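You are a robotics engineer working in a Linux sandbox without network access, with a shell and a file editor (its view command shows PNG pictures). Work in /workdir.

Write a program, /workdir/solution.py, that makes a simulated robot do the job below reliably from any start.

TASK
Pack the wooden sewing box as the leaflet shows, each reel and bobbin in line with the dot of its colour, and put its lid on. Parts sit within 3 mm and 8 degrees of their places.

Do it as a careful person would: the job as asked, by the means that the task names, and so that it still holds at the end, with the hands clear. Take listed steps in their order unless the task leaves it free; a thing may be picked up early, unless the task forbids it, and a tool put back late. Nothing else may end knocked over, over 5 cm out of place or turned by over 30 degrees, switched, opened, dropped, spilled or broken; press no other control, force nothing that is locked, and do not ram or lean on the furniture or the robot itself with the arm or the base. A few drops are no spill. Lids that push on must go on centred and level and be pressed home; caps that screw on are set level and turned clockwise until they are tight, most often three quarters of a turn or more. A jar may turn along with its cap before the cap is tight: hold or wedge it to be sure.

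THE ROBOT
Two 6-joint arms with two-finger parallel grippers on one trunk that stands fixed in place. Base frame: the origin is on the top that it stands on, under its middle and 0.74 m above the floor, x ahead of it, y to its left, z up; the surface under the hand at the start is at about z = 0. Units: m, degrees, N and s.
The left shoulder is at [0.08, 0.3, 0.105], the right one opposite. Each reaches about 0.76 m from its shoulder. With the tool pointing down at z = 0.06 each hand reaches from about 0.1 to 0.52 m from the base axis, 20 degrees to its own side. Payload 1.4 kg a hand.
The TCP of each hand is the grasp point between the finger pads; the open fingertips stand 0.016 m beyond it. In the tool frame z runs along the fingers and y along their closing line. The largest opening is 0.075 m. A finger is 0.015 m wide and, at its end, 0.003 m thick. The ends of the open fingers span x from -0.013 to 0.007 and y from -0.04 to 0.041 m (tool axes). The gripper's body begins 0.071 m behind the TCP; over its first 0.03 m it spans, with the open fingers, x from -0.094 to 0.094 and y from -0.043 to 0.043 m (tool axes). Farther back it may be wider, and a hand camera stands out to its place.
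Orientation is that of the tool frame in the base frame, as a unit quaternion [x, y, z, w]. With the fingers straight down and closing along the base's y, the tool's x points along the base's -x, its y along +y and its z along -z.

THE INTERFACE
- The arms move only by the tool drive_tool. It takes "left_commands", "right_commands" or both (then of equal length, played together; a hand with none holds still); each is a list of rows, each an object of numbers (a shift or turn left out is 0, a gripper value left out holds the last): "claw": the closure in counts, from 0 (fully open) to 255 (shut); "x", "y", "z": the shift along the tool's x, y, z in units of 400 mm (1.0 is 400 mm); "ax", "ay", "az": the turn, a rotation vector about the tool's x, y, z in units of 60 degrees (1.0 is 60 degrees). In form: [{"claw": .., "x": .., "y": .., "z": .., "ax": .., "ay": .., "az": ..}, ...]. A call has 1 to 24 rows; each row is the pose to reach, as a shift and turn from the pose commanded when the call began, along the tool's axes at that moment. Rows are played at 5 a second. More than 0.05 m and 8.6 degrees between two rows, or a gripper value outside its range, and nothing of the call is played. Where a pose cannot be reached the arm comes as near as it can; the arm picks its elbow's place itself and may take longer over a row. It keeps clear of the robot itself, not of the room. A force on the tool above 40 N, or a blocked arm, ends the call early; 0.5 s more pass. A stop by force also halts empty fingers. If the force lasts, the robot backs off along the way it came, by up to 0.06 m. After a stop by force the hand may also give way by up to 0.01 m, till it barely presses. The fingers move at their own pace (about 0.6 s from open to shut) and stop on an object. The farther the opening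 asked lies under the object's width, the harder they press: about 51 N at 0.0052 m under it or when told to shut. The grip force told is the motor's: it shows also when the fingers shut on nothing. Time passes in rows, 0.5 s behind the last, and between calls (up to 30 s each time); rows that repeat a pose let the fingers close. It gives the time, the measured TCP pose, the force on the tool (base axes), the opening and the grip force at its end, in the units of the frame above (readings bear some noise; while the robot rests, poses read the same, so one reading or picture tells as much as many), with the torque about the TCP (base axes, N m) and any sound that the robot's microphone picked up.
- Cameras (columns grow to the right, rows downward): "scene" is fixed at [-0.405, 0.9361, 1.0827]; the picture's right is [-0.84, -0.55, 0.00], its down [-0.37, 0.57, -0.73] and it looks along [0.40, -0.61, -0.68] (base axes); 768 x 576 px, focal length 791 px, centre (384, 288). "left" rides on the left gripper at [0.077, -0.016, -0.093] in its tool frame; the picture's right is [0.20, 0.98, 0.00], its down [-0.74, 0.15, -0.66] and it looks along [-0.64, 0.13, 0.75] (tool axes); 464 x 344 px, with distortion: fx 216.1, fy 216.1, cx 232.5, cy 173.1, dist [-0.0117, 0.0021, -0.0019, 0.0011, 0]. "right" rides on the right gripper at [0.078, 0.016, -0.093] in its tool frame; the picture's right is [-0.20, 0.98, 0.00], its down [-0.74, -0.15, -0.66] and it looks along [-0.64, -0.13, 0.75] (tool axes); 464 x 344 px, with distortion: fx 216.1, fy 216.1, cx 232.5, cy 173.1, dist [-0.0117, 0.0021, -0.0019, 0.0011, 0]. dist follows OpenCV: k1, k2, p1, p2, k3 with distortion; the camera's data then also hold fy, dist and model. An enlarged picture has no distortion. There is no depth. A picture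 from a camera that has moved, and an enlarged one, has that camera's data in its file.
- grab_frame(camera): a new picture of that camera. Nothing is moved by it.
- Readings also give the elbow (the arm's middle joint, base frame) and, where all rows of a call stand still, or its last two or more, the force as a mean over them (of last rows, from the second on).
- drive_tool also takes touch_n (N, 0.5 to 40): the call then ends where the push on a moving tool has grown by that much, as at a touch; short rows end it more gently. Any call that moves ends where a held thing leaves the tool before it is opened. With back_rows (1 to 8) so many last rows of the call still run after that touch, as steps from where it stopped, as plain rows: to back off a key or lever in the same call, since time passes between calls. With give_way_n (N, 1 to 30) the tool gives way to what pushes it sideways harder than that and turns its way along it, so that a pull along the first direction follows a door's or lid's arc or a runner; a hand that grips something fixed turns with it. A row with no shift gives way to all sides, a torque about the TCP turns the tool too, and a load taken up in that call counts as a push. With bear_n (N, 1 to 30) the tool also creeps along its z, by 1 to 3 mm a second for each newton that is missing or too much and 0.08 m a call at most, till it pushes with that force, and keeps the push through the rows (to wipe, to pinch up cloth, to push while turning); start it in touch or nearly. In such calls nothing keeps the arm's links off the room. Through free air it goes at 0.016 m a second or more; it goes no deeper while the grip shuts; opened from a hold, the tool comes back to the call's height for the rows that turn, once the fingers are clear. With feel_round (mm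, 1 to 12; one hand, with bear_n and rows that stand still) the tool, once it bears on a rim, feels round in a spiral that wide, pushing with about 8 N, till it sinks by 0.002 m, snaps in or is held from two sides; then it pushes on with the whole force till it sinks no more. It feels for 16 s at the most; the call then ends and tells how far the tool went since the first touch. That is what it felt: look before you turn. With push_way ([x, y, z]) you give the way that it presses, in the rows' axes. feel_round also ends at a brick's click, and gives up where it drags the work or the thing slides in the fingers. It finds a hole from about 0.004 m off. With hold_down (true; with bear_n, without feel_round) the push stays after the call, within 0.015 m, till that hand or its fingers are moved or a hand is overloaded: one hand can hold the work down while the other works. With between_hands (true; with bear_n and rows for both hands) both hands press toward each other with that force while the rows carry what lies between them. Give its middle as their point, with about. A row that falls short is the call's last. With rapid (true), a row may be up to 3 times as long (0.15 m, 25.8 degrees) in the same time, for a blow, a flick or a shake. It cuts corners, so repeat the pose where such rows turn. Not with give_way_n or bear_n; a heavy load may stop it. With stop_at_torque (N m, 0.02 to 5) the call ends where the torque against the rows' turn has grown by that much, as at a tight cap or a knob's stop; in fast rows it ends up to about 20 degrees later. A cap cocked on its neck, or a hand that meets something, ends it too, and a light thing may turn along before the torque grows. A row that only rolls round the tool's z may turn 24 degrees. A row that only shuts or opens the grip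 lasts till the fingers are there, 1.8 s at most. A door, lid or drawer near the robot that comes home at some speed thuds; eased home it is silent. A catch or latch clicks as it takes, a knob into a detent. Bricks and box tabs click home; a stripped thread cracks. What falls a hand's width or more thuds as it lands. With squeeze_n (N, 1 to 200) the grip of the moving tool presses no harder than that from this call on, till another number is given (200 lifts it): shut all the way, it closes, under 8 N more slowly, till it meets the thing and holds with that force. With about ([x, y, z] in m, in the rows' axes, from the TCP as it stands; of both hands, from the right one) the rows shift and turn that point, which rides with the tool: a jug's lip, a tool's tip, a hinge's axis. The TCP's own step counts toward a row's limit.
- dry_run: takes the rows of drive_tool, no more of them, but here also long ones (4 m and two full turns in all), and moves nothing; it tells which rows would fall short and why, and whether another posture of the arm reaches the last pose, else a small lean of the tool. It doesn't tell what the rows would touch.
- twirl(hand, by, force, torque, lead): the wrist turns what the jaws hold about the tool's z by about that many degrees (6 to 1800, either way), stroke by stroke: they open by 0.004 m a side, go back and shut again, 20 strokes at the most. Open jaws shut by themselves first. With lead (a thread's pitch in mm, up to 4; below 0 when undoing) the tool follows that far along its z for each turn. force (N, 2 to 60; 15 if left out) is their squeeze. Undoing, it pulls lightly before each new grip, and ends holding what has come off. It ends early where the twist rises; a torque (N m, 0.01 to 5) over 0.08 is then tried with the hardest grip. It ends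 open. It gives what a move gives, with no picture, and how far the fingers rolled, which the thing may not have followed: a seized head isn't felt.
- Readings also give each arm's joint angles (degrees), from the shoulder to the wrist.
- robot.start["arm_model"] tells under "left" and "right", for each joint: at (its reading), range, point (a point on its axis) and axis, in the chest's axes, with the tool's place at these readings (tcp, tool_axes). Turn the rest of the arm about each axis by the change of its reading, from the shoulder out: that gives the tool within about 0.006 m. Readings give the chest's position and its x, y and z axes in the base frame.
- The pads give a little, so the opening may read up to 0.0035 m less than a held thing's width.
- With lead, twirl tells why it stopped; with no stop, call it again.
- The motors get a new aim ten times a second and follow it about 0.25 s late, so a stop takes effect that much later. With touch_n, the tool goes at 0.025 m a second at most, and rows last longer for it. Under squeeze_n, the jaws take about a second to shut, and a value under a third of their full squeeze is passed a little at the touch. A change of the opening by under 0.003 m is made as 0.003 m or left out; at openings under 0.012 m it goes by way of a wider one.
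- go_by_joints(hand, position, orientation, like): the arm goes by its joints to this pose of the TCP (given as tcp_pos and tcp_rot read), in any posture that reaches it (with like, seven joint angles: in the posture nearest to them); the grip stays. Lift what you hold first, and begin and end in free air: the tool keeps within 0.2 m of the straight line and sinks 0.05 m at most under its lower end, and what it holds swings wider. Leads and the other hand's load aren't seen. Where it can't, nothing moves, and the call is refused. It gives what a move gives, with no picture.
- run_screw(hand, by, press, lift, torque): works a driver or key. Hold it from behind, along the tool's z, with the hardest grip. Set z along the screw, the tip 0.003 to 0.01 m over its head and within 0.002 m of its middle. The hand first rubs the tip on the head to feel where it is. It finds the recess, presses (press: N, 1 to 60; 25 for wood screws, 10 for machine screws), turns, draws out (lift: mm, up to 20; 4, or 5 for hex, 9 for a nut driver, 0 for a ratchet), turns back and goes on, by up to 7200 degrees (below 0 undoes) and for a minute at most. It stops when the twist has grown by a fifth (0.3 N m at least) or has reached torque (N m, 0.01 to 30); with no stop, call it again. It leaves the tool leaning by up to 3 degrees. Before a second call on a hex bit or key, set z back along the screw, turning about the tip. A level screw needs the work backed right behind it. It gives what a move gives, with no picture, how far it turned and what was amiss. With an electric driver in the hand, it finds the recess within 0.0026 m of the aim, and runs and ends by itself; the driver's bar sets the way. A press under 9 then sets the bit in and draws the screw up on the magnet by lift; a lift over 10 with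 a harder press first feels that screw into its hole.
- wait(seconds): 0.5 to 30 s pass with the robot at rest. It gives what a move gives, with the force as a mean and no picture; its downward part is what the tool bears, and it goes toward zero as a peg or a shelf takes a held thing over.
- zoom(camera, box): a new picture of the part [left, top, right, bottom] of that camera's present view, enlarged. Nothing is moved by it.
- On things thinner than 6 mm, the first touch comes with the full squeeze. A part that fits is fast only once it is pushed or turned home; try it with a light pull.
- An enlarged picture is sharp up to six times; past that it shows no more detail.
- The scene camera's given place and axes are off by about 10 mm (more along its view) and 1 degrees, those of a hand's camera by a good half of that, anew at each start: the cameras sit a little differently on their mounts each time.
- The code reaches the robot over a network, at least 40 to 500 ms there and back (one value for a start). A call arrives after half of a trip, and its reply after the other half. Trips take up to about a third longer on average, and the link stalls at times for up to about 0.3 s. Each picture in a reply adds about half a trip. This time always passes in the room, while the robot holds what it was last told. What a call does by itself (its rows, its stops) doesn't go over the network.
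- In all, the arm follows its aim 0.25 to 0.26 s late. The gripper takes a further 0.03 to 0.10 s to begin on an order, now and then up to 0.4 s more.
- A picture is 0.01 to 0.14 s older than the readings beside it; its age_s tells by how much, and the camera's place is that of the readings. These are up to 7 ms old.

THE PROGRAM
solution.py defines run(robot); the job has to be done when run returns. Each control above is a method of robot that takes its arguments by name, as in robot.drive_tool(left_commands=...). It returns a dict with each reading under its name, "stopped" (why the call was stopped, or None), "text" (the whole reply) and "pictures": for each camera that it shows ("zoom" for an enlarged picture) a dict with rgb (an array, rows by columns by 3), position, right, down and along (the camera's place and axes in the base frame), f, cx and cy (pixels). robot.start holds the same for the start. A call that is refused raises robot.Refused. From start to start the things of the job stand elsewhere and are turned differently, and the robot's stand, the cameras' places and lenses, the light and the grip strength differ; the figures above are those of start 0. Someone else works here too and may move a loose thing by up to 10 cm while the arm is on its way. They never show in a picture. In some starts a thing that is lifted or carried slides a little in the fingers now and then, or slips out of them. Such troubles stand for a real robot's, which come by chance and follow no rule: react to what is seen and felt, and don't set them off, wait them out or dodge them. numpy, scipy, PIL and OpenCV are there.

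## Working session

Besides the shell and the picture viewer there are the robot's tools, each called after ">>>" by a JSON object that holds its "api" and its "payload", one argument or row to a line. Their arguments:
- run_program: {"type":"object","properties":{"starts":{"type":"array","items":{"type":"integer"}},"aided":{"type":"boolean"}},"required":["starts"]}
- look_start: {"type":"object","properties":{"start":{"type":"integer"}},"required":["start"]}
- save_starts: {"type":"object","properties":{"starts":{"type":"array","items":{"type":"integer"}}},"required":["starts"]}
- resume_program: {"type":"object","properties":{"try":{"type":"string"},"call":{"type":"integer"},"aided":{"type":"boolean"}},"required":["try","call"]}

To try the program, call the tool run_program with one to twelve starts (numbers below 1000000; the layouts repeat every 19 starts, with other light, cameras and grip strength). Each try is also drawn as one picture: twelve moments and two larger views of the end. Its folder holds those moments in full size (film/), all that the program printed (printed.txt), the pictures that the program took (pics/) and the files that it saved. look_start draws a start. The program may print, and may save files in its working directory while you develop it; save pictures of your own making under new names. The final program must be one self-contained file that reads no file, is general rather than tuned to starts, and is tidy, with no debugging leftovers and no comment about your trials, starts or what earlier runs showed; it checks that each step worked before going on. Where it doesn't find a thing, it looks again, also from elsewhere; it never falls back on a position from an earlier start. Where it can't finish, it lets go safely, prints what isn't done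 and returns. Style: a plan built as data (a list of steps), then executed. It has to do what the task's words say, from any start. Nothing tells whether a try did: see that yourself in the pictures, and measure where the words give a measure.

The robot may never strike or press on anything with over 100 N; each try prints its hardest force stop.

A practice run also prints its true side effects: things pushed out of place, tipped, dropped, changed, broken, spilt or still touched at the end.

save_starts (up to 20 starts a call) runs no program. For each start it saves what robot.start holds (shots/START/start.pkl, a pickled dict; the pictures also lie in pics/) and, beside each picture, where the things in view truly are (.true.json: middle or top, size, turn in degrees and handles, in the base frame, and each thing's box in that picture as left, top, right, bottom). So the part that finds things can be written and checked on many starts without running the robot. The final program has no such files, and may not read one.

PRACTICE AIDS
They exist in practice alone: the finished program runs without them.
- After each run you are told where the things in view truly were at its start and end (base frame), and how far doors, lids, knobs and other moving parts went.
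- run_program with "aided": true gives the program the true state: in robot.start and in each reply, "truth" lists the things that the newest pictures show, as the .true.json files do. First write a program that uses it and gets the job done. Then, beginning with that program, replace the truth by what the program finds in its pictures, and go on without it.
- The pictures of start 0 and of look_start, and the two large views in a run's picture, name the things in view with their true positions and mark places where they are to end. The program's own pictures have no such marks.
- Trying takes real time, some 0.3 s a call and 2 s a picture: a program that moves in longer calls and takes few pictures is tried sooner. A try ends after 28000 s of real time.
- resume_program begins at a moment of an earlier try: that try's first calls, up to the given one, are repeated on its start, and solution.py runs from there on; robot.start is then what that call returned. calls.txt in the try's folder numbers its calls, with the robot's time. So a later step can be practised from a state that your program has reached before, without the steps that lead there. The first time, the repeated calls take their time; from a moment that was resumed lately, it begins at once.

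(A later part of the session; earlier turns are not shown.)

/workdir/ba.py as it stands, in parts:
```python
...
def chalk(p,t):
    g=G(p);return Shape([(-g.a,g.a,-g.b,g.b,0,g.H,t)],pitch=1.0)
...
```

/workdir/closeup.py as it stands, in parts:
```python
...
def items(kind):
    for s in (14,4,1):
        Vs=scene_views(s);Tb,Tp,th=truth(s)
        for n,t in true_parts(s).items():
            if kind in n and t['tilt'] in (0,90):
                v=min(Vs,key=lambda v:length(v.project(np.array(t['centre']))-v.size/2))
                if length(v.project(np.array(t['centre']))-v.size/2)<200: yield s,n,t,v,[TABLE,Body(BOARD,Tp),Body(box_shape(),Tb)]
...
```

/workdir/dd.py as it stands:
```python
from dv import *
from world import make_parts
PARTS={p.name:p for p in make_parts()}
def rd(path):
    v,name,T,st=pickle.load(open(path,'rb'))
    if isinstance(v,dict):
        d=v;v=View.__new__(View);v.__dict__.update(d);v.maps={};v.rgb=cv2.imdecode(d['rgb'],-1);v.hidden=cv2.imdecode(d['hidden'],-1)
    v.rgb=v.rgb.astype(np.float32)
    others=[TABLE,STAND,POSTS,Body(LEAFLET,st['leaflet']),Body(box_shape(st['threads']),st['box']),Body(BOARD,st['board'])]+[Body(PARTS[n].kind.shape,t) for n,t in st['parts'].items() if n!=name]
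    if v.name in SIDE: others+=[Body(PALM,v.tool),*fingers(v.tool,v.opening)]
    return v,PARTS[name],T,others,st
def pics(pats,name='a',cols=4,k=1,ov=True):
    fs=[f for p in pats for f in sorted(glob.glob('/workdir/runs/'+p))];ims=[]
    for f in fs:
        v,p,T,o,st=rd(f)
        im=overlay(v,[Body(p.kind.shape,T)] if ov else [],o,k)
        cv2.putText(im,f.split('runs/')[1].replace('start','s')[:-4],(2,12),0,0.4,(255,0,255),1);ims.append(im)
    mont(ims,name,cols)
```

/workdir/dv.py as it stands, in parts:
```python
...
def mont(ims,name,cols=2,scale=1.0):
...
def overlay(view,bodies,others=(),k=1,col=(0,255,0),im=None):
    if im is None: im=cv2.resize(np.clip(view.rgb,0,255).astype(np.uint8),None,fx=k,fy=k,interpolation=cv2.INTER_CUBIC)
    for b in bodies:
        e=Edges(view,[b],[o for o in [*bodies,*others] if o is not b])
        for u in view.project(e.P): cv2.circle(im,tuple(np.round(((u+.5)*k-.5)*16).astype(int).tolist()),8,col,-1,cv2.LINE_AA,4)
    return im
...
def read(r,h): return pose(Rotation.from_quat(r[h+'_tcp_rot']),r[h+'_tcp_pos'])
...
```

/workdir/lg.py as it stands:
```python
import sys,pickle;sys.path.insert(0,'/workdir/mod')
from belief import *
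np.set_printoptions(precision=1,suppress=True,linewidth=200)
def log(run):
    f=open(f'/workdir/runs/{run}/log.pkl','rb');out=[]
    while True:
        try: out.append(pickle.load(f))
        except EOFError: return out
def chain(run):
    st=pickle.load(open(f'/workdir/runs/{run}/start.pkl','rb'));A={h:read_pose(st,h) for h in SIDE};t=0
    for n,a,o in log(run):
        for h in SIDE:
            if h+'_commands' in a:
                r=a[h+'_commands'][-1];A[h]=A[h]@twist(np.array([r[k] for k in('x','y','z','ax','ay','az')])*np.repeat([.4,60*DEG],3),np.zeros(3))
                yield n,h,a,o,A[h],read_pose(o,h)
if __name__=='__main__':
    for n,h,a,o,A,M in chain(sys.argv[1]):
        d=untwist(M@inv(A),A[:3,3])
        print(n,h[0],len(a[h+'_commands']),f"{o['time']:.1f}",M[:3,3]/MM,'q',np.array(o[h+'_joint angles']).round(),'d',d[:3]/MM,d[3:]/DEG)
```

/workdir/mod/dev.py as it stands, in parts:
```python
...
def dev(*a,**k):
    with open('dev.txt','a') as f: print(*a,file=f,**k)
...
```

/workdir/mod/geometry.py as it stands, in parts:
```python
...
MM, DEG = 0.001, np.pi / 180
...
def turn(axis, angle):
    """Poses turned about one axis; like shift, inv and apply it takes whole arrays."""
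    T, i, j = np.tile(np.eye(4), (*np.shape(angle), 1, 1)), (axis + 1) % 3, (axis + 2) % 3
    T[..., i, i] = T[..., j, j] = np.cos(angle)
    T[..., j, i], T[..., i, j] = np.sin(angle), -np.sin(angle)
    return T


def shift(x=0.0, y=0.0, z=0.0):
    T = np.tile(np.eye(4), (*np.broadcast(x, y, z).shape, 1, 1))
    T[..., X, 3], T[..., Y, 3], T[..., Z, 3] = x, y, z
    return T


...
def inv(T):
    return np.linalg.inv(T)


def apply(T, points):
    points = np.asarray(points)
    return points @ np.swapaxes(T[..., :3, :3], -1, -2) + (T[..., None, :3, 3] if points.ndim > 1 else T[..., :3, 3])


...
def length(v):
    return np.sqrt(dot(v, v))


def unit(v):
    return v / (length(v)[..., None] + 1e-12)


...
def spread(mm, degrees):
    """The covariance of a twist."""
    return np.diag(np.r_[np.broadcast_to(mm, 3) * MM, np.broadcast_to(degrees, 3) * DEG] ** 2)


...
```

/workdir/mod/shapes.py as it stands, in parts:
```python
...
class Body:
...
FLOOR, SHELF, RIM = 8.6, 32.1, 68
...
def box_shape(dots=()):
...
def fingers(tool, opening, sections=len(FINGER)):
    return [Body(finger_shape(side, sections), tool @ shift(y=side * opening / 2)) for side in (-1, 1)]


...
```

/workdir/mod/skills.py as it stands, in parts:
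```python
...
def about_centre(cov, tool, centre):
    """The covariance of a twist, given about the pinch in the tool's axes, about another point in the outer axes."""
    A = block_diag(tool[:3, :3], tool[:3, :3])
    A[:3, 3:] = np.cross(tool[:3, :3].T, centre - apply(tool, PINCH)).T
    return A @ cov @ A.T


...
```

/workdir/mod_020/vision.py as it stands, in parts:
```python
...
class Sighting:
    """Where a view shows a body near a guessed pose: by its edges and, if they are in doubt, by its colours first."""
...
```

```bash
cd /workdir; cat > ex.sh <<'E'
#!/bin/bash
# ex.sh run "part call" nlines [filter]
grep -A$3 -m1 "^$2" /workdir/runs/$1/dev.txt | grep -v -E "${4:-hover|landmark|review}" | sed -E 's/ +/ /g; s/\[ /[/g; s/ \]/]/g' | cut -c1-${5:-140}
E
chmod +x ex.sh; ./ex.sh 022_start12 "chalk 463" 48; echo; ./ex.sh 022_start12 "chalk 777" 16
```

```text
chalk 463 858 1628
 0.91/0.89 0.89/0.90 seen 0.89 study [-0.2 0.4 -0.5] tilt 0.7 TRUE [2.1 0.6 0.8] t0
 take left cost 3.5 room 56.7 above -0.7
 down [0.6 0.1 1.6] [0.1 0.4 -0.7 0.4 0.1 0.1]
 down [0.7 -0. -1.]
 grip 7.2 8.0 [0.7 -0.2 0.2]
 0.99/0.79 0.98/0.79 seen 0.73 load [-3.4 0.7 0.7] [-0. 0.3 -0.4] TRUE [2.7 4. 1.] t0
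 put cost 4.1 room 3.1 True [230.7 158.7 8.6]
 box 0.79 0.09/0.74 0.08/0.82 seen 0.55 load [0.2 -0. 0.1] [0.1 0.1 0.1] TRUE [-2.2 -1.1 2.5] t1
 box 0.81 0.00/0.68 0.01/0.67 seen 0.23 load [0.6 -0. 0.5] [-0.1 -1.1 -0.1] TRUE [-2.2 -1.1 1.8] t1
 in 8.4 lag 3.1 [-0.6 -0.4 -0.] 11.6 [-0.7 0.3 7.]
 BLOCKED [-0.6 -0.4 -0.] rest 1.8
 box 0.82 0.00/0.69 0.00/0.74 seen 0.34 load [0.6 -0.1 0.6] [-0. -0.8 0.] TRUE [-2.8 -1.3 2.1] t1
 in 8.4 lag 3.0 [-0.7 1.3 -0.] 11.4 [-0.9 -0.2 3.1]
 BLOCKED [-0.7 1.3 -0.] rest 2.0
 box 0.80 0.03/0.72 0.01/0.76 seen 0.33 load [0.6 -0. 0.5] [-0.1 -1. -0.1] TRUE [-2.7 -0.8 2.2] t1
 in 8.4 lag 3.1 [-0.2 0.5 -0.2] 11.6 [0.7 -0.8 3.2]
 BLOCKED [-0.2 0.5 -0.2] rest 1.8
 box 0.83 0.02/0.68 0.02/0.70 seen 0.33 load [0.6 -0. 0.5] [-0.1 -1. -0.1] TRUE [-2.7 -1.3 2.6] t1
 in 8.4 lag 3.0 [0.5 0.6 -0.3] 11.4 [0. 0.2 6.7]
 BLOCKED [0.5 0.6 -0.3] rest 2.0
 box 0.79 0.01/0.67 0.01/0.67 seen 0.33 load [0.6 -0. 0.6] [-0.1 -0.9 -0.1] TRUE [-2.3 -1. 2.] t1
 in 8.4 lag 3.2 [-0. -0.4 -0.1] 11.6 [-0.2 0. 3.8]
 BLOCKED [-0. -0.4 -0.1] rest 1.8
 box 0.79 0.01/0.64 0.00/0.70 seen 0.34 load [0.6 -0. 0.5] [-0.1 -1. -0.] TRUE [-3. -1.3 2.2] t0
 in 8.4 lag 3.1 [0.1 -0.1 -0.2] 11.5 [-0.2 -0.8 3.4]
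 BLOCKED [0.1 -0.1 -0.2] rest 1.9
 box 0.78 0.01/0.66 0.01/0.67 seen 0.33 load [0.6 -0. 0.5] [-0.1 -0.9 -0.] TRUE [-2.9 -1.1 2.] t1
 in 8.4 lag 2.8 [2.5 -0.5 -0.1] 11.2 [-0.9 0.8 3.4]
 BLOCKED [2.5 -0.5 -0.1] rest 2.2
 box 0.80 0.01/0.55 0.00/0.73 seen 0.28 load SLID [0.3 0. 0.7] [-0. -1.2 0.] TRUE [-3.2 -1.4 2.7] t1
 in 8.4 lag 3.0 [-1.9 0.4 -0.2] 11.5 [-1.2 0.1 3.7]
 BLOCKED [-1.9 0.4 -0.2] rest 1.9
 box 0.78 0.00/0.65 0.00/0.62 seen 0.35 load [0.6 0. 0.5] [-0.1 -0.9 -0.1] TRUE [-2.1 -1. 2.5] t1
 in 8.4 lag 3.0 [1.9 0.8 -0.2] 11.4 [1. 1.3 4.4]
 BLOCKED [1.9 0.8 -0.2] rest 2.0

chalk 777 1382 2763
 put cost 4.2 room 3.1 True [229.9 159.8 8.6]
 box 0.83 0.18/0.83 0.17/0.75 seen 0.57 load [0.1 -0. -0.2] [0.2 0.6 0.3] TRUE [-3.1 -1.3 1.8] t0
 box 0.79 0.00/0.67 0.00/0.75 seen 0.19 load [0.3 0. 0.3] [0. -0.4 0.] TRUE [-2.7 -1.4 2.2] t0
 in 8.4 lag -0.4 [-1.4 -0.1 -0.] 8.1 [1.7 -0.6 0.3]
 in -2.0 lag 1.1 [-1.2 -0.7 -0.] -0.8 [-0.5 0.2 1.]
 0.79/0.96 0.79/0.97 seen 0.29 seat chalk [-0. -0.1 -0.2] tilt 0.3 TRUE [1.1 -0.7 -0.5] t0
 0.72/0.79 0.71/0.84 seen 0.93 seat chalk [0.2 0.1 -0.5] tilt 0.9 TRUE [1.1 -0.7 -0.5] t0
pincushion 804 1424 2846
 0.83/0.66 0.83/0.62 seen 1.00 study [1.4 -1.1 -0.7] tilt 0.2 TRUE [1.4 -0. -0.1] t0
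 take right cost 8.4 room 61.3 above -0.2
 down [-0.2 0.3 0.3] [0. -0.2 -0.4 0.3 -0. 0.]
 grip 38.4 40.0 [0.6 0.4 1.5]
 0.86/0.82 0.86/0.82 seen 0.99 load [0.9 -0.1 -0.5] [0.3 -0.1 0.] TRUE [1.7 1.7 0.4] t0
```

```bash
cd /workdir; export OMP_NUM_THREADS=1; cat > depth.py <<'E'
from bench import *
from skills import about_centre
def truebox(v,st):
    b=[t for t in v.truth or () if t['name']=='wooden sewing box']
    if not b: return None
    B=st['box'];return shift(*b[0]['centre'][:2])@turn(Z,np.arctan2(B[1,0],B[0,0]))
def err(v,p,T,st):
    Bt=truebox(v,st);ts=[t for t in v.truth or () if p.name.split()[-1] in t['name']]
    if Bt is None or not ts: return None
    c=apply(Bt@inv(st['box'])@T,p.kind.shape.centre);t=min(ts,key=lambda t:length(c-t['centre']))
    return (c-t['centre'])/MM if length(c-t['centre'])<.012 else None
def job(f):
    v,p,T,o,st=rd(f)
    if v.name=='scene': return
    c=apply(T,p.kind.shape.centre)
    if length((c-st['box'][:3,3])[:2])>.15: return
    s=Sighting(v,Body(p.kind.shape,T),o,p.kind.colour,about_centre(spread((3,1,3),1),v.tool,c))
    e0,e=err(v,p,T,st),err(v,p,s.T,st);ray=unit(c-v.eye)
    if e is None or e0 is None: return
    return f,p.name,e0@ray,e@ray,length(e-ray*(e@ray)),s.score,s.seen,np.sqrt(ray@s.cov[:3,:3]@ray)/MM,ray[2]
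if __name__=='__main__':
    fs=[];seen=collections.Counter()
    for f in sorted(glob.glob(f'runs/{sys.argv[1]}/d*_load_*.pkl')):
        k=f.split('/')[1]+f.split('_load_')[1];seen[k]+=1
        if seen[k] in(2,3,5): fs.append(f)
    with mp.Pool(2) as pool: R=[r for r in pool.map(job,fs) if r]
    by=collections.defaultdict(lambda:collections.defaultdict(list))
    for r in R: by[r[1].split()[-1]][r[0].split('/')[1][9:]+r[1][:3]].append(r[2:])
    for k,d in by.items():
        A=np.array([np.mean(x,0) for x in d.values()])
        print(f'{k:10s} n={len(A)} used {A[:,0].mean():.1f}±{A[:,0].std():.1f} free {A[:,1].mean():.1f}±{A[:,1].std():.1f} lat {A[:,2].mean():.1f} sd {A[:,5].mean():.2f}',A[:,1] if len(A)<6 else '')
E
time python depth.py '022*'
```

```text
reel       n=20 used -0.6±0.3 free -0.7±0.4 lat 0.7 sd 0.15 
bobbin     n=20 used -0.1±0.8 free 0.1±0.9 lat 0.7 sd 0.26 
measure    n=4 used -0.7±0.1 free -0.8±0.1 lat 0.5 sd 0.11 [-0.7 -0.8 -0.9 -0.7]
chalk      n=4 used 2.1±0.8 free 1.9±1.5 lat 1.0 sd 0.90 [-0.5  3.8  2.1  2.2]
pincushion n=4 used 0.5±0.4 free 0.4±0.3 lat 0.9 sd 0.18 [ 0.4 -0.1  0.3  0.8]
thimble    n=4 used -0.6±0.2 free -0.7±0.3 lat 0.7 sd 0.26 [-0.3 -0.8 -0.9 -1. ]
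tube       n=3 used -0.1±0.9 free -0.7±0.2 lat 1.0 sd 0.32 [-1.  -0.6 -0.6]
divider    n=1 used 1.3±0.0 free 0.8±0.0 lat 1.6 sd 2.38 [0.8]
real	0m14.071s
user	0m23.903s
sys	0m1.227s
```

```bash
cd /workdir; ./ex.sh 022_start3 "pincushion 849" 36; echo; ./ex.sh 022_start3 "chalk 476" 26;
```

```text
pincushion 849 1158 2282
 0.85/0.78 0.85/0.78 seen 1.00 study [0.9 -2. 0.3] tilt 0.7 TRUE [-0.9 1.2 -0.5] t0
 take left cost 2.7 room 47.3 above 0.2
 down [1. -0.6 2.5] [-0. -0.2 -0.5 0.5 -0. 0.1]
 down [0.9 -0.3 0.3]
 grip 39.2 40.0 [0.6 0.1 0.8]
 0.89/0.89 0.88/0.88 seen 1.00 load [-0.8 0.3 -0.1] [-0.1 -0.6 0.1] TRUE [-0.9 2. -1.] t0
 put cost 3.2 room 1.2 True [444.6 133.8 8.6]
 box 0.87 0.86/0.85 0.86/0.85 seen 1.00 load [0.2 -0. -0.3] [0.1 -0.1 -0.] TRUE [-0.8 0.6 -0.9] t0
 box 0.79 0.86/0.81 0.86/0.80 seen 1.00 load [0.1 -0. -0.2] [0.2 -0.1 -0.1] TRUE [-1.2 0.7 -0.3] t0
 in 2.6 lag 4.3 [-0. 0.3 -0.] 6.9 [-1.5 0.2 1.7]
 BLOCKED [-0. 0.3 -0.] rest 0.7
 box 0.83 0.86/0.80 0.86/0.80 seen 1.00 load [0.2 -0. -0.3] [0.2 -0.1 -0.1] TRUE [-0.8 0.6 -0.3] t1
 in 2.6 lag 4.5 [-0.9 -0.6 0.] 7.1 [1.4 -0.8 3.3]
 BLOCKED [-0.9 -0.6 0.] rest 0.5
 box 0.81 0.86/0.84 0.87/0.84 seen 1.00 load [0.2 -0. -0.3] [0.2 -0.1 -0.1] TRUE [-0.4 0.4 -0.6] t0
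 in 2.6 lag 4.0 [-0.1 0.8 -0.1] 6.6 [0.4 0. 3.5]
 BLOCKED [-0.1 0.8 -0.1] rest 1.0
 box 0.84 0.85/0.81 0.86/0.81 seen 1.00 load [0.2 -0. -0.3] [0.2 -0.1 -0.1] TRUE [-0.7 0.3 -0.8] t1
 in 2.6 lag 5.0 [0.2 0.7 0.2] 7.6 [-1.2 1. 4.2]
 BLOCKED [0.2 0.7 0.2] rest 0.0
 box 0.84 0.86/0.81 0.87/0.82 seen 1.00 load [0.2 -0. -0.3] [0.2 -0.1 -0.1] TRUE [-0.6 -0. -1.] t1
 in 2.6 lag 4.5 [0.7 0.5 -0.] 7.1 [-1.5 0.3 2.8]
 BLOCKED [0.7 0.5 -0.] rest 0.5
 box 0.81 0.86/0.82 0.87/0.83 seen 1.00 load [0.2 -0. -0.3] [0.2 -0.1 -0.1] TRUE [-1. 1.5 -0.5] t1
 in 2.6 lag 4.4 [-0.2 0.1 0.2] 7.0 [0.3 0.1 3.2]
 BLOCKED [-0.2 0.1 0.2] rest 0.6
 box 0.83 0.85/0.83 0.85/0.83 seen 1.00 load [0.2 -0. -0.3] [0.2 -0.1 -0.1] TRUE [-0.8 0.2 -0.1] t1

chalk 476 703 1274
 0.88/0.85 0.87/0.89 seen 0.89 study [1.6 0.6 -1.1] tilt 0.8 TRUE [-0.1 1.8 1.3] t0
 take left cost 0.7 room 47.7 above -1.2
 down [-0.1 0.4 0.8] [-0.1 -0.3 -0. 0.1 0. -0.]
 grip 7.2 8.0 [1.2 0.3 1.4]
 0.91/0.81 0.91/0.85 seen 0.77 load [-0.5 0.3 0.5] [-0. -0.6 -0.6] TRUE [-0.1 2.4 0.8] t0
 put cost 0.3 room 6.1 True [331.3 133.2 8.6]
 box 0.85 0.85/0.81 0.92/0.83 seen 0.77 load [0. 0. 0.1] [-0. -0.3 0.1] TRUE [0.2 1.6 0.9] t1
 box 0.84 0.83/0.79 0.82/0.83 seen 0.77 load [0. 0.1 0.2] [-0.1 0.1 -0.] TRUE [0.6 0.8 1.] t1
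 in 8.4 lag 3.7 [0.3 0.7 0.1] 12.1 [0.6 0.3 4.3]
 BLOCKED [0.3 0.7 0.1] rest 1.3
 box 0.84 0.84/0.77 0.85/0.77 seen 0.77 load [-0.1 0.1 0.4] [-0. -0.4 -0.] TRUE [1.2 1.1 1.] t0
 in 8.4 lag 2.8 [0.4 -0.3 0.1] 11.3 [0.3 0.4 2.7]
 BLOCKED [0.4 -0.3 0.1] rest 2.1
 box 0.84 0.82/0.80 0.89/0.81 seen 0.77 load [0. 0. 0.1] [-0.1 -0.3 0.1] TRUE [1.1 1.5 0.7] t1
 in 8.4 lag 3.0 [-1.1 -0.4 0.1] 11.4 [0.1 0.1 2.8]
 BLOCKED [-1.1 -0.4 0.1] rest 2.0
 box 0.84 0.79/0.80 0.80/0.85 seen 0.77 load [0. 0. 0.1] [-0.1 -0.1 0.2] TRUE [0.6 1.5 1.5] t1
 in 8.4 lag 3.1 [0.6 0.3 0.3] 11.5 [1. 0.8 2.3]
 BLOCKED [0.6 0.3 0.3] rest 1.9
```

```bash
cd /workdir; export OMP_NUM_THREADS=1; ./ex.sh 022_start3 "chalk 781" 50 "hover|box|landmark" | tail -12; ./ex.sh 022_start3 "thimble 819" 20 "hover"| tail -8| head -6; python - <<'E'
import re,numpy as np
L=open('runs/022_start3/dev.txt').read();L=L[L.index('pincushion 849'):]
B=np.array([[float(x) for x in (m[0].split()+[m[1]])] for m in re.findall(r'BLOCKED \[(.*)\] rest (\S+)',L)])
H=np.zeros((9,9),int)
for x,y,_,r in B: H[int(np.clip(round(y/.7)+4,0,8)),int(np.clip(round(x/.7)+4,0,8))]+=1
print(H,B[:,3].mean(),B[:,3].std())
from bench import *
fs=sorted(glob.glob('runs/022_start3/d*load_pincushion.pkl'));cs=sorted(glob.glob('runs/022_start3/d*load_chalk.pkl'))
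ims=[]
for f in (fs[3],cs[3]):
    v,p,T,o,st=rd(f);ims.append(overlay(v,[Body(p.kind.shape,T),Body(box_shape(),st['box'])],o,1.5))
mont(ims,'a',2)
E
```

```text
 in -2.0 lag 1.8 [-0. 0.3 0.1] -0.2 [0.3 -0.1 0.4]
 0.86/0.60 0.85/0.63 seen 1.00 seat thimble [0.5 -0. 0.2] tilt 0.5 TRUE [0.2 -0.1 -0.6] t0
pincushion 849 1158 2282
 0.85/0.78 0.85/0.78 seen 1.00 study [0.9 -2. 0.3] tilt 0.7 TRUE [-0.9 1.2 -0.5] t0
 take left cost 2.7 room 47.3 above 0.2
 down [1. -0.6 2.5] [-0. -0.2 -0.5 0.5 -0. 0.1]
 down [0.9 -0.3 0.3]
 grip 39.2 40.0 [0.6 0.1 0.8]
 0.89/0.89 0.88/0.88 seen 1.00 load [-0.8 0.3 -0.1] [-0.1 -0.6 0.1] TRUE [-0.9 2. -1.] t0
 put cost 3.2 room 1.2 True [444.6 133.8 8.6]
 in 2.6 lag 4.3 [-0. 0.3 -0.] 6.9 [-1.5 0.2 1.7]
 BLOCKED [-0. 0.3 -0.] rest 0.7
 0.86/0.60 0.85/0.63 seen 1.00 seat thimble [0.5 -0. 0.2] tilt 0.5 TRUE [0.2 -0.1 -0.6] t0
pincushion 849 1158 2282
 0.85/0.78 0.85/0.78 seen 1.00 study [0.9 -2. 0.3] tilt 0.7 TRUE [-0.9 1.2 -0.5] t0
 take left cost 2.7 room 47.3 above 0.2
 down [1. -0.6 2.5] [-0. -0.2 -0.5 0.5 -0. 0.1]
 down [0.9 -0.3 0.3]
[[ 0  0  0  0  0  0  0  0  0]
 [ 0  0  1  1  0  0  0  0  0]
 [ 0  0  5  2  1  1  0  0  0]
 [ 1  2  3  6  7  1  2  0  0]
 [ 0  6  8 12 11  8  4  0  0]
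 [ 0  0  3  3 24 24 10  2  0]
 [ 0  0  0  0  3  8  3  4  0]
 [ 0  0  0  0  1  0  0  1  0]
 [ 0  0  0  0  0  0  0  0  0]] 0.5904761904761905 0.5936407137757267
```

View /workdir/v/a.png

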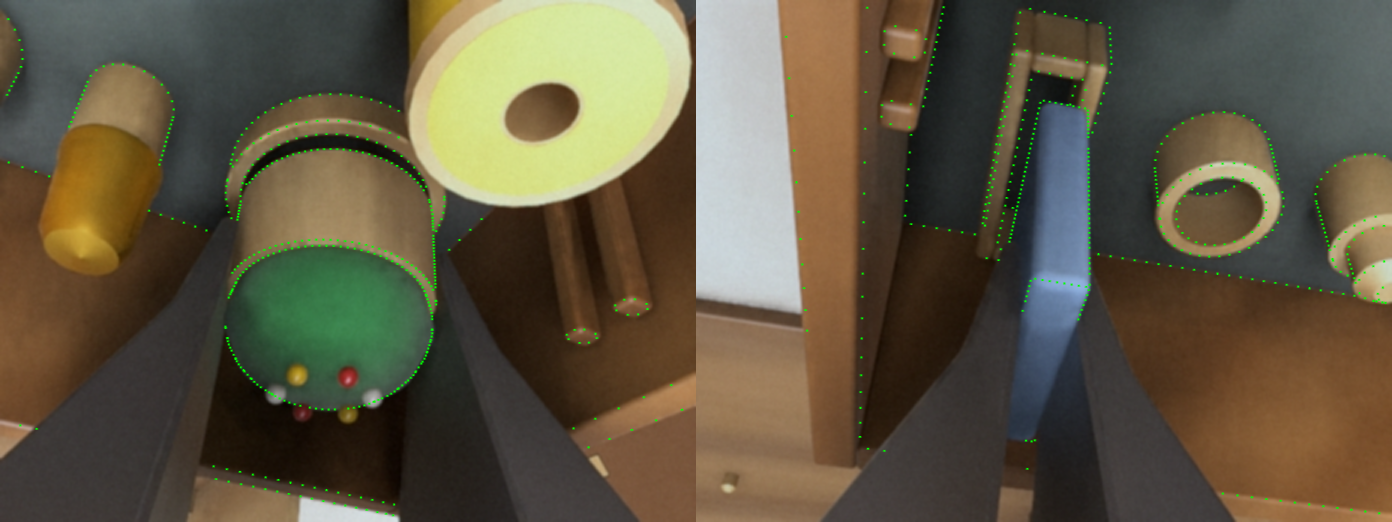

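```bash
cd /workdir; export OMP_NUM_THREADS=1; python - <<'E'
import re,numpy as np
from bench import *
L0=open('runs/022_start3/dev.txt').read()
for name,a,b in(('cushion','pincushion 849',None),('chalk','chalk 476','thimble 819')):
    L=L0[L0.index(a):L0.index(b) if b else None]
    B=np.array([[float(x) for x in (m[0].split()+[m[1]])] for m in re.findall(r'BLOCKED \[(.*)\] rest (\S+)',L)])
    A=np.c_[np.ones(len(B)),B[:,:2]];c=np.linalg.lstsq(A,B[:,3],rcond=None)[0];print(name,len(B),c.round(2).tolist(),(B[:,3]-A@c).std().round(2),B[:,:2].mean(0),B[:,:2].std(0))
    if b: print(re.findall(r'  in .*',L)[-3:],re.findall(r'seat chalk.*',L))
f=sorted(glob.glob('runs/022_start3/d*load_pincushion.pkl'))[3]
v,p,T,o,st=rd(f);B=inv(st['box']);G=B@v.tool;print('tool in box',G[:3,3]/MM,G[:3,:3].T.round(2).tolist(),'part',(B@T)[:3,3]/MM)
G=shift(z=7.0*MM+FLOOR*MM-(B@T)[2,3])@G
for b in fingers(G,.0392):
    P=apply(b.T,b.shape.points);low=P[P[:,2]<RIM*MM];print('max x,y below rim',low[:,0].max()/MM,low[:,1].max()/MM,'lowest',P[:,2].min()/MM)
    for n in ('yellow reel','thimble'):
        c=(B@st['parts'][n])[:3,3];top=c[2]+PARTS[n].kind.shape.hi[2];l=P[P[:,2]<top];print(' ',n,(length(l[:,:2]-c[:2]).min()-PARTS[n].kind.shape.hi[0])/MM)
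E
```

```text
cushion 168 [0.64, -0.11, -0.19] 0.55 [0.  0.3] [1.  0.8]
chalk 46 [1.63, -0.12, 0.09] 0.75 [-0.   0.2] [1.1 1. ]
['  in 8.4 lag 3.4 [-0.4 -1.  -0.2] 11.9 [-0.2 -0.5  3.9]', '  in 8.4 lag -1.0 [1.  0.6 0. ] 7.5 [-0.7 -0.9  0.2]', '  in -2.0 lag 0.7 [0.9 0.7 0. ] -1.2 [-0.5 -0.7  0.4]'] ['seat chalk [ 0.4  0.1 -1.1] tilt 1.4 TRUE [ 1.1  0.6 -0.5] t0']
tool in box [93.4 50.2 47.3] [[-0.92, -0.25, -0.3], [-0.26, 0.97, -0.0], [0.29, 0.07, -0.95]] part [98.  51.7 22. ]
max x,y below rim 121.36492790728278 37.53826252228423 lowest 24.37785315652273
  yellow reel 37.137318568770446
  thimble 10.206107469715105
max x,y below rim 111.45816144697321 80.55822891404338 lowest 24.18908170506073
  yellow reel 25.755918439822036
  thimble 54.899076965519875
```

```bash
cd /workdir; for r in 020_start3 020_start0 022_start0 022_start7 022_start12; do echo $r; awk '/^[a-z]/{p=$1} p=="pincushion"' runs/$r/dev.txt | grep -E "  in |pressed|after|hover" | tail -6 | sed -E 's/ +/ /g' | tr '\n' ';' | cut -c1-330; echo; done;  ./ex.sh 022_start3 "pincushion 956" 60 "box|landmark|BLOCKED" | head -24
```

```text
020_start3
 hover [0. 0. 0.] [ 0. -1. 0.1] 3.4; hover [0. 0. 0.] [ 1.2 -0.5 -0. ] 2.9; hover [0. 0. 0.] [0.6 0.8 0.2] 4.6; in 2.6 lag -0.1 [-0.8 -0.1 -0. ] 2.4 [ 0. 1.1 -0.6]; in -2.0 lag 1.9 [-0.4 0.6 -0. ] -0.1 [-0.2 0.1 0.3];

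020_start0
 hover [0. 0. 0.] [-0.2 0.1 0. ] 2.3; in 2.6 lag 0.2 [-0.1 0.6 -0. ] 2.9 [ 1.1 -0.5 0.6]; in -2.0 lag 1.9 [ 0.1 0.3 -0. ] -0.0 [ 1.1 -0.3 0.9];

022_start0
 hover [0. 0. 0.] [-0.1 0.8 0.1] 1.9; hover [0. 0. 0.] [-0.2 -0.5 -0.2] 2.1; in 2.6 lag 1.6 [ 0.3 1. -0.1] 4.2 [0. 0.3 0.8]; in -2.0 lag 3.3 [ 0.7 1.4 -0. ] 1.4 [-0.6 0. 0.3];

022_start7
 hover [0. 0. 0.] [ 0.5 -0.3 0.2] 5.4; in 2.6 lag -0.1 [0.8 0.3 0.2] 2.5 [ 0.3 -1.2 0.9]; in -2.0 lag 2.4 [0.8 0.3 0.1] 0.4 [-1.5 -2. 0.1];

022_start12
 hover [0. 0. 0.] [0.2 0.2 0.4] 3.2; in 2.6 lag 0.6 [-0. 0.1 -0. ] 3.2 [-0.6 0.3 0.1]; in -2.0 lag 4.4 [-0.2 0.5 -0.1] 2.4 [-0.3 -0.1 2.9]; pressed 5 [0.1 0.1 2.1] [ 0.2 -1.4 8. ]; after 3.3;

pincushion 956 1283 2643
 put cost 3.2 room 1.2 True [444.7 133.6 8.6]
 hover [0. 0. 0.] [-1.1 0.6 0.2] 2.4
 hover [0. 0. 0.] [0. 0.3 0.2] 3.2
 in 2.6 lag 4.8 [-0.6 0.4 0.1] 7.4 [0.9 -0.3 5.8]
 hover [0.5 0. 0.] [0.6 -0.8 -0.1] 2.5
 hover [0.5 0. 0.] [-0.3 0.1 -0.2] 2.0
 in 2.6 lag 4.6 [0.3 0.9 -0.1] 7.2 [-0.2 0.9 5.1]
 hover [0. -0.5 0.] [0.6 -0.7 0.] 2.8
 hover [0. -0.5 0.] [-0.7 -0.8 -0.] 0.9
 hover [0. -0.5 0.] [0.4 0.8 -0.1] 4.4
 in 2.6 lag 3.9 [0.8 -0.1 -0.2] 6.6 [0.5 1.1 3.9]
 hover [-1. -0.5 0.] [0.6 -0.5 0.] 3.1
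 in 2.6 lag 4.2 [-1.2 -1.4 -0.] 6.8 [-0.7 -0.7 1.]
 hover [-0.5 -0.5 0.] [-0. 0.4 0.1] 1.9
 in 2.6 lag 4.2 [-0.5 -0.3 0.1] 6.8 [-1.1 1.8 1.8]
 hover [1.5 0.5 0.] [-0.5 -0.4 0.1] 4.8
 in 2.6 lag 5.0 [0.3 0.8 0.3] 7.6 [0.1 0.9 4.2]
 hover [2. 0.5 0.] [0. 1.6 -0.] 3.8
 hover [2. 0.5 0.] [-0.5 0.4 -0.] 2.5
 in 2.6 lag 4.7 [1.4 0.8 -0.] 7.3 [-0.6 1.6 3.8]
 hover [-2. -0.5 0.] [0.7 -1.2 -0.] 3.0
 hover [-2. -0.5 0.] [-0.6 0.3 0.] 3.9
 in 2.6 lag 4.5 [-1.9 -0.2 -0.2] 7.1 [0.2 -0.1 3.5]
```

```bash
cd /workdir; export OMP_NUM_THREADS=1; python - <<'E'
from lg import *
L=[(n,a,o) for n,a,o in log('022_start3') if 'left_commands' in a]
for lo,hi in((860,2030),(490,790)):
    S=[(o['left_tcp_pos'][2],np.r_[o['left_contact_force'],o['left_torque']],o) for n,a,o in L if lo<n<hi]
    z=np.array([s[0] for s in S]);F=np.array([s[1] for s in S])
    low=np.array([i for i in range(1,len(S)-1) if z[i]<z[i-1] and z[i+1]-z[i]>.004])
    print(len(low),z[low].mean()/MM,z[low].std()/MM,(F[low]-F[low-1]).mean(0).round(3).tolist(),S[low[3]][2]['left_joint angles'],S[low[3]][2]['left_tcp_pos'])
E
```

```text
179 46.64916201117319 1.9680512073515684 [0.106, 0.349, 3.175, -0.062, -0.004, -0.045] [22.8, 25.5, 0.0, 90.9, 47.4, 76.2, -48.7] [0.4442, 0.1301, 0.0466]
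44 67.51136363636363 25.003274475638825 [0.398, 0.016, 3.111, -0.001, 0.029, -0.01] [34.2, 7.5, 0.0, 110.2, 50.9, 80.4, -52.9] [0.3301, 0.1251, 0.062]
```

```bash
cd /workdir; ./ex.sh 022_start0 "blue reel 147" 22; ./ex.sh 022_start7 "white bobbin 359" 6;  ./ex.sh 022_start7 "chalk 533" 6; ./ex.sh 022_start3 "white reel 159" 6; ./ex.sh 022_start7 "yellow reel 78" 3;./ex.sh 022_start7 "yellow reel 224" 3; ./ex.sh 022_start3 "yellow reel 81" 3;  ./ex.sh 022_start3 "yellow reel 232" 4
```

```text
blue reel 147 232 396
 0.87/0.78 0.87/0.79 seen 0.95 study [-0.3 -0.4 1.1] tilt 0.2 TRUE [-1.8 0.7 -0.9] t0
 take left cost 1.9 room 14.7 above 0.9
 down [0.2 0.4 -1.4] [-0.1 0.1 -0.4 0.3 0.2 -0.2]
 down [-0. 1.3 6.1]
TROUBLE the fingers missed the blue reel 158
blue reel 164 272 451
 0.95/0.71 0.96/0.67 seen 0.99 study [-0.2 -0. 0.2] tilt 0.2 TRUE [-0.1 0.9 -0.2] t0
 take left cost 2.3 room 23.7 above 0.2
 down [-1.2 -0.7 -1.1] [-0.1 -0.1 -0.1 0. 0.1 -0.2]
 down [1.1 0.7 4.]
TROUBLE the fingers missed the blue reel 173
blue reel 179 306 498
 0.96/0.71 0.96/0.69 seen 1.00 study [0. -0. 0.7] tilt 0.2 TRUE [-0.4 0.6 -0.7] t0
 take left cost 2.6 room 10.6 above 0.7
 down [0.4 -0.6 1.5] [-0.1 -0.2 -0. -0. 0.1 -0.2]
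 down [0. -0.4 -0.6]
 grip 29.2 30.0 [0.1 0.2 -0.3]
white bobbin 359 528 1005
 0.76/0.72 0.76/0.72 seen 1.00 study [0.5 0.4 -0.2] tilt 0.3 TRUE [-1.4 0.2 -0.1] t0
 take left cost 1.9 room 7.8 above 0.3
 down [1.3 -0.5 4.2] [-0. 0.1 -0.6 0.5 -0. -0.1]
TROUBLE the fingers missed the white bobbin 370
chalk 533 820 1612
 0.98/0.68 0.97/0.68 seen 1.00 study [1.1 1.4 -2.] tilt 0.8 TRUE [-1.1 0.3 2.1] t0
 take left cost 0.8 room 19.8 above -2.0
 down [1.2 0.3 4.4] [-0.1 0.1 -0.3 0.3 -0.1 0.1]
TROUBLE the fingers missed the chalk 542
white reel 159 240 397
 0.92/0.70 0.92/0.69 seen 1.00 study [-1.4 -0.5 0.7] tilt 0.5 TRUE [0. 0.1 -0.9] t0
 take right cost 6.5 room 5.2 above 0.9
 down [-0.7 -0.3 -3.7] [0. 0. -0.2 0.2 0. 0.]
 down [-0.3 -0.9 4.4]
TROUBLE the fingers missed the white reel 171
yellow reel 78 115 201
 0.31/0.11 0.31/0.12 seen 1.00 study [-2.9 -1.1 -1.] tilt 0.3 TRUE [-9.3 29.8 -0.7] t0
TROUBLE the yellow reel is not seen where it was 83
yellow reel 224 324 571
 0.97/0.71 0.97/0.72 seen 1.00 study [0.6 -0.1 -0.3] tilt 0.2 TRUE [-0.5 0.3 -0.5] t0
 take right cost 0.7 room 30.5 above 0.5
 down [-0.6 0.8 1.3] [-0. -0.2 -0.2 0.1 0.2 0.1]
yellow reel 81 123 210
 0.30/0.02 0.20/0.08 seen 1.00 study [1.6 3.7 -0.9] tilt 0.4 TRUE [30.9 -46.4 1.6] t0
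TROUBLE the yellow reel is not seen where it was 86
yellow reel 232 359 590
 hunt yellow reel [425.6 -137. 28.4] 0.82 0
 found yellow reel [425.4 -137. 27.5] [-0. -0. 1.]
 0.92/0.68 0.92/0.68 seen 1.00 study [0.2 -0.4 0.3] tilt 0.2 TRUE [0.1 0.7 0.2] t0
 take left cost 2.3 room 9.8 above -0.2
```

```bash
cd /workdir; ./ex.sh 022_start7 "divider 685" 60 "hover|landmark|review|  in " | head -22;  ./ex.sh 022_start7 "divider 804" 70 "hover|landmark|review|box 0" | grep -B6 -A3 "in -2"; for s in "0 795" "7 871" "12 972"; do set -- $s; ./ex.sh 022_start$1 "lid $2" 30 "landmark|review|down|hover"; done
```

```text
divider 685 1043 2054
 0.77/0.80 0.76/0.81 seen 0.74 study [-0.6 1.1 0.2] tilt 0.1 TRUE [-1.4 -0.3 0.6] t0
 take right cost 0.7 room 59.0 above -0.6
 down [-0.8 0.9 1.2] [-0.1 -0.2 -0.4 0.3 0.1 -0.1]
 down [-0.5 0.6 1.3]
 grip 4.1 5.0 [-0.1 -0.1 0.2]
 0.87/0.55 0.87/0.53 seen 0.77 load [-0.2 -0.3 0.2] [0.8 -0.1 0.3] TRUE [-0.9 -1.3 -0.2] t0
 put cost 0.3 room 14.4 True [234.7 123.2 8.6]
 box 0.74 0.76/0.89 0.80/0.85 seen 0.76 load [-0.1 0.5 -0.5] [-0.8 -0.4 0.1] 
 box 0.79 0.84/0.80 0.84/0.80 seen 0.76 load [-0. 0.5 -0.4] [-0.8 -0.3 0.1] 
 BLOCKED [-0.8 -0.5 -0.1] rest -1.0
 box 0.79 0.86/0.81 0.86/0.77 seen 0.76 load [0.1 0.5 -0.4] [-0.7 0.1 0.2] 
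 BLOCKED [-1.6 0.4 0.1] rest -1.6
 box 0.75 0.81/0.81 0.84/0.75 seen 0.76 load [0.2 0.5 -0.4] [-0.7 0.1 0.2] 
 BLOCKED [-1.3 -0.4 -0.1] rest -1.2
 box 0.83 0.85/0.80 0.83/0.77 seen 0.76 load [0.2 0.5 -0.4] [-0.7 -0.1 0.2] 
 BLOCKED [-0.7 -0.1 -0.1] rest -0.2
 box 0.77 0.83/0.79 0.82/0.77 seen 0.76 load [0.3 0.5 -0.4] [-0.8 -0.3 0.1] 
 BLOCKED [-0.5 0.5 0.2] rest 1.9
 box 0.80 0.82/0.80 0.83/0.77 seen 0.76 load [0.3 0.5 -0.3] [-0.7 -0.2 0.1] 
 BLOCKED [-0.8 0.6 -0.4] rest -1.6
 box 0.82 0.83/0.77 0.83/0.75 seen 0.76 load [0.1 0.5 -0.3] [-0.7 -0.2 0.2] 
 0.86/0.86 0.86/0.90 seen 0.37 study [-3.3 2.7 0.3] tilt 1.0 
 take left cost 0.2 room 99.5 above 0.3
 down [0.4 -0.2 -0.2] [-0.2 -0.2 -0. 0. 0.2 -0.2]
 grip 17.7 18.0 [0.9 0.8 -0.5]
 0.89/0.72 0.89/0.71 seen 0.34 load [1.3 0.3 -0.3] [-0.3 0.3 -0.3] 
 put cost 0.1 room 99.5 True [294.7 98.9 62.]
 in -2.0 lag 1.3 [-0.1 -0.1 0.2] -0.6 [0.2 -0.1 -0.2]
lid 795 1207 2447
 0.78/0.89 0.78/0.88 seen 0.39 study [0.7 -0.1 0.] tilt 0.4 
 take left cost 0.2 room 99.5 above 0.0
 grip 17.7 18.0 [1.2 0.7 2.]
 0.74/0.80 0.74/0.81 seen 0.40 load [-0.9 0.1 0.2] [-0.5 0.3 -1.3] 
 put cost 0.1 room 99.5 True [363.7 129.3 62.]
 box 0.67 0.70/0.58 0.70/0.58 seen 0.49 load [0.5 -0.1 0.2] [0.2 -0.1 0.2] 
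 box 0.97 0.72/0.58 0.72/0.58 seen 0.49 load [0.4 0.3 0.2] [0. -0.1 0.2] 
 in -2.0 lag 1.2 [-1. -1.1 -0.2] 0.4 [-2.8 0.4 -1.]
 pressed 12 [-0.4 -0.1 -3.2] [0.7 -2.4 11.2]
 after -0.5
 0.87/0.68 0.87/0.72 seen 0.45 seat lid [-1.4 0.5 -1.] tilt 0.2 
END [] 832 1264.3 2546
lid 871 1294 2990
 0.86/0.86 0.86/0.90 seen 0.37 study [-3.3 2.7 0.3] tilt 1.0 
 take left cost 0.2 room 99.5 above 0.3
 grip 17.7 18.0 [0.9 0.8 -0.5]
 0.89/0.72 0.89/0.71 seen 0.34 load [1.3 0.3 -0.3] [-0.3 0.3 -0.3] 
 put cost 0.1 room 99.5 True [294.7 98.9 62.]
 box 0.63 0.61/0.63 0.61/0.68 seen 0.41 load [-0.5 -2.4 0.5] [-0.2 0.3 0.2] 
 box 0.66 0.66/0.85 0.67/0.75 seen 0.40 load [0.8 -0. -0.5] [0.9 -0. -0.] 
 in -2.0 lag 1.3 [-0.1 -0.1 0.2] -0.6 [0.2 -0.1 -0.2]
 pressed 12 [-0.8 -0. -3.1] [-1.6 1.7 9.5]
 after -0.7
 0.83/0.78 0.83/0.78 seen 0.38 seat lid [-0.3 -0.6 -1.7] tilt 0.3 
END [] 906 1346.2 3098
lid 972 1740 3490
 0.82/0.49 0.84/0.53 seen 0.32 study [-3.2 3.4 0.5] tilt 1.9 
 take left cost 0.2 room 99.5 above -3.5
 grip 17.6 18.0 [-0.1 0.3 -0.1]
 0.84/0.65 0.85/0.63 seen 0.33 load [2. 0.3 -7.3] [-0.5 0.3 -0.4] 
 put cost 0.1 room 99.5 True [331.9 102.7 62.]
 box 0.80 0.93/0.80 0.96/0.90 seen 0.42 load SLID [8.1 0.2 0.6] [0.5 2.3 -0.1] 
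 box 0.88 0.89/0.82 0.91/0.83 seen 0.42 load [-4.6 -2.1 -0.1] [0.3 0.3 0.2] 
 in -2.0 lag 2.0 [1.3 0.7 -0.] 0.8 [1.7 -1.4 1.3]
 pressed 12 [-1.2 0.1 -3.9] [0.6 0.6 9.5]
 after -0.1
 0.76/0.76 0.76/0.76 seen 0.31 seat lid [-0.7 1.9 -1.3] tilt 0.3 
END [] 1010 1809.5 3626
```

```bash
cd /workdir && ls && wc -l mod/*.py && ls runs | tail -20
```

```text
__pycache__
b2.py
ba.py
ba2.py
bacu.py
balid.py
bench.py
boardfit.pkl
boxfit.pkl
boxfit2.pkl
boxm.py
build.py
closeup.py
colstats.py
dd.py
depth.py
dv.py
ed.py
evalfind.py
evalplan.py
ex.sh
fing.pkl
fingm.py
lg.py
mod
mod_017
mod_019
mod_020
old
partdata.pkl
partm.py
pics
probe_feel.py
probe_survey.py
prof
runs
shots
sm.py
solution.py
src
start0
statm.py
t.py
t2.py
truecam.pkl
v
   153 mod/arm.py
    87 mod/belief.py
    56 mod/dev.py
   138 mod/geometry.py
   140 mod/job.py
   289 mod/planner.py
   241 mod/search.py
   227 mod/shapes.py
   305 mod/skills.py
   310 mod/vision.py
   207 mod/world.py
  2153 total
016_start3
016_start9
017_start1
017_start2
017_start3
017_start5
018_start0
018_start3
018_start4
019_start12
019_start3
020_start0
020_start12
020_start3
020_start7
021_start12
022_start0
022_start12
022_start3
022_start7
```

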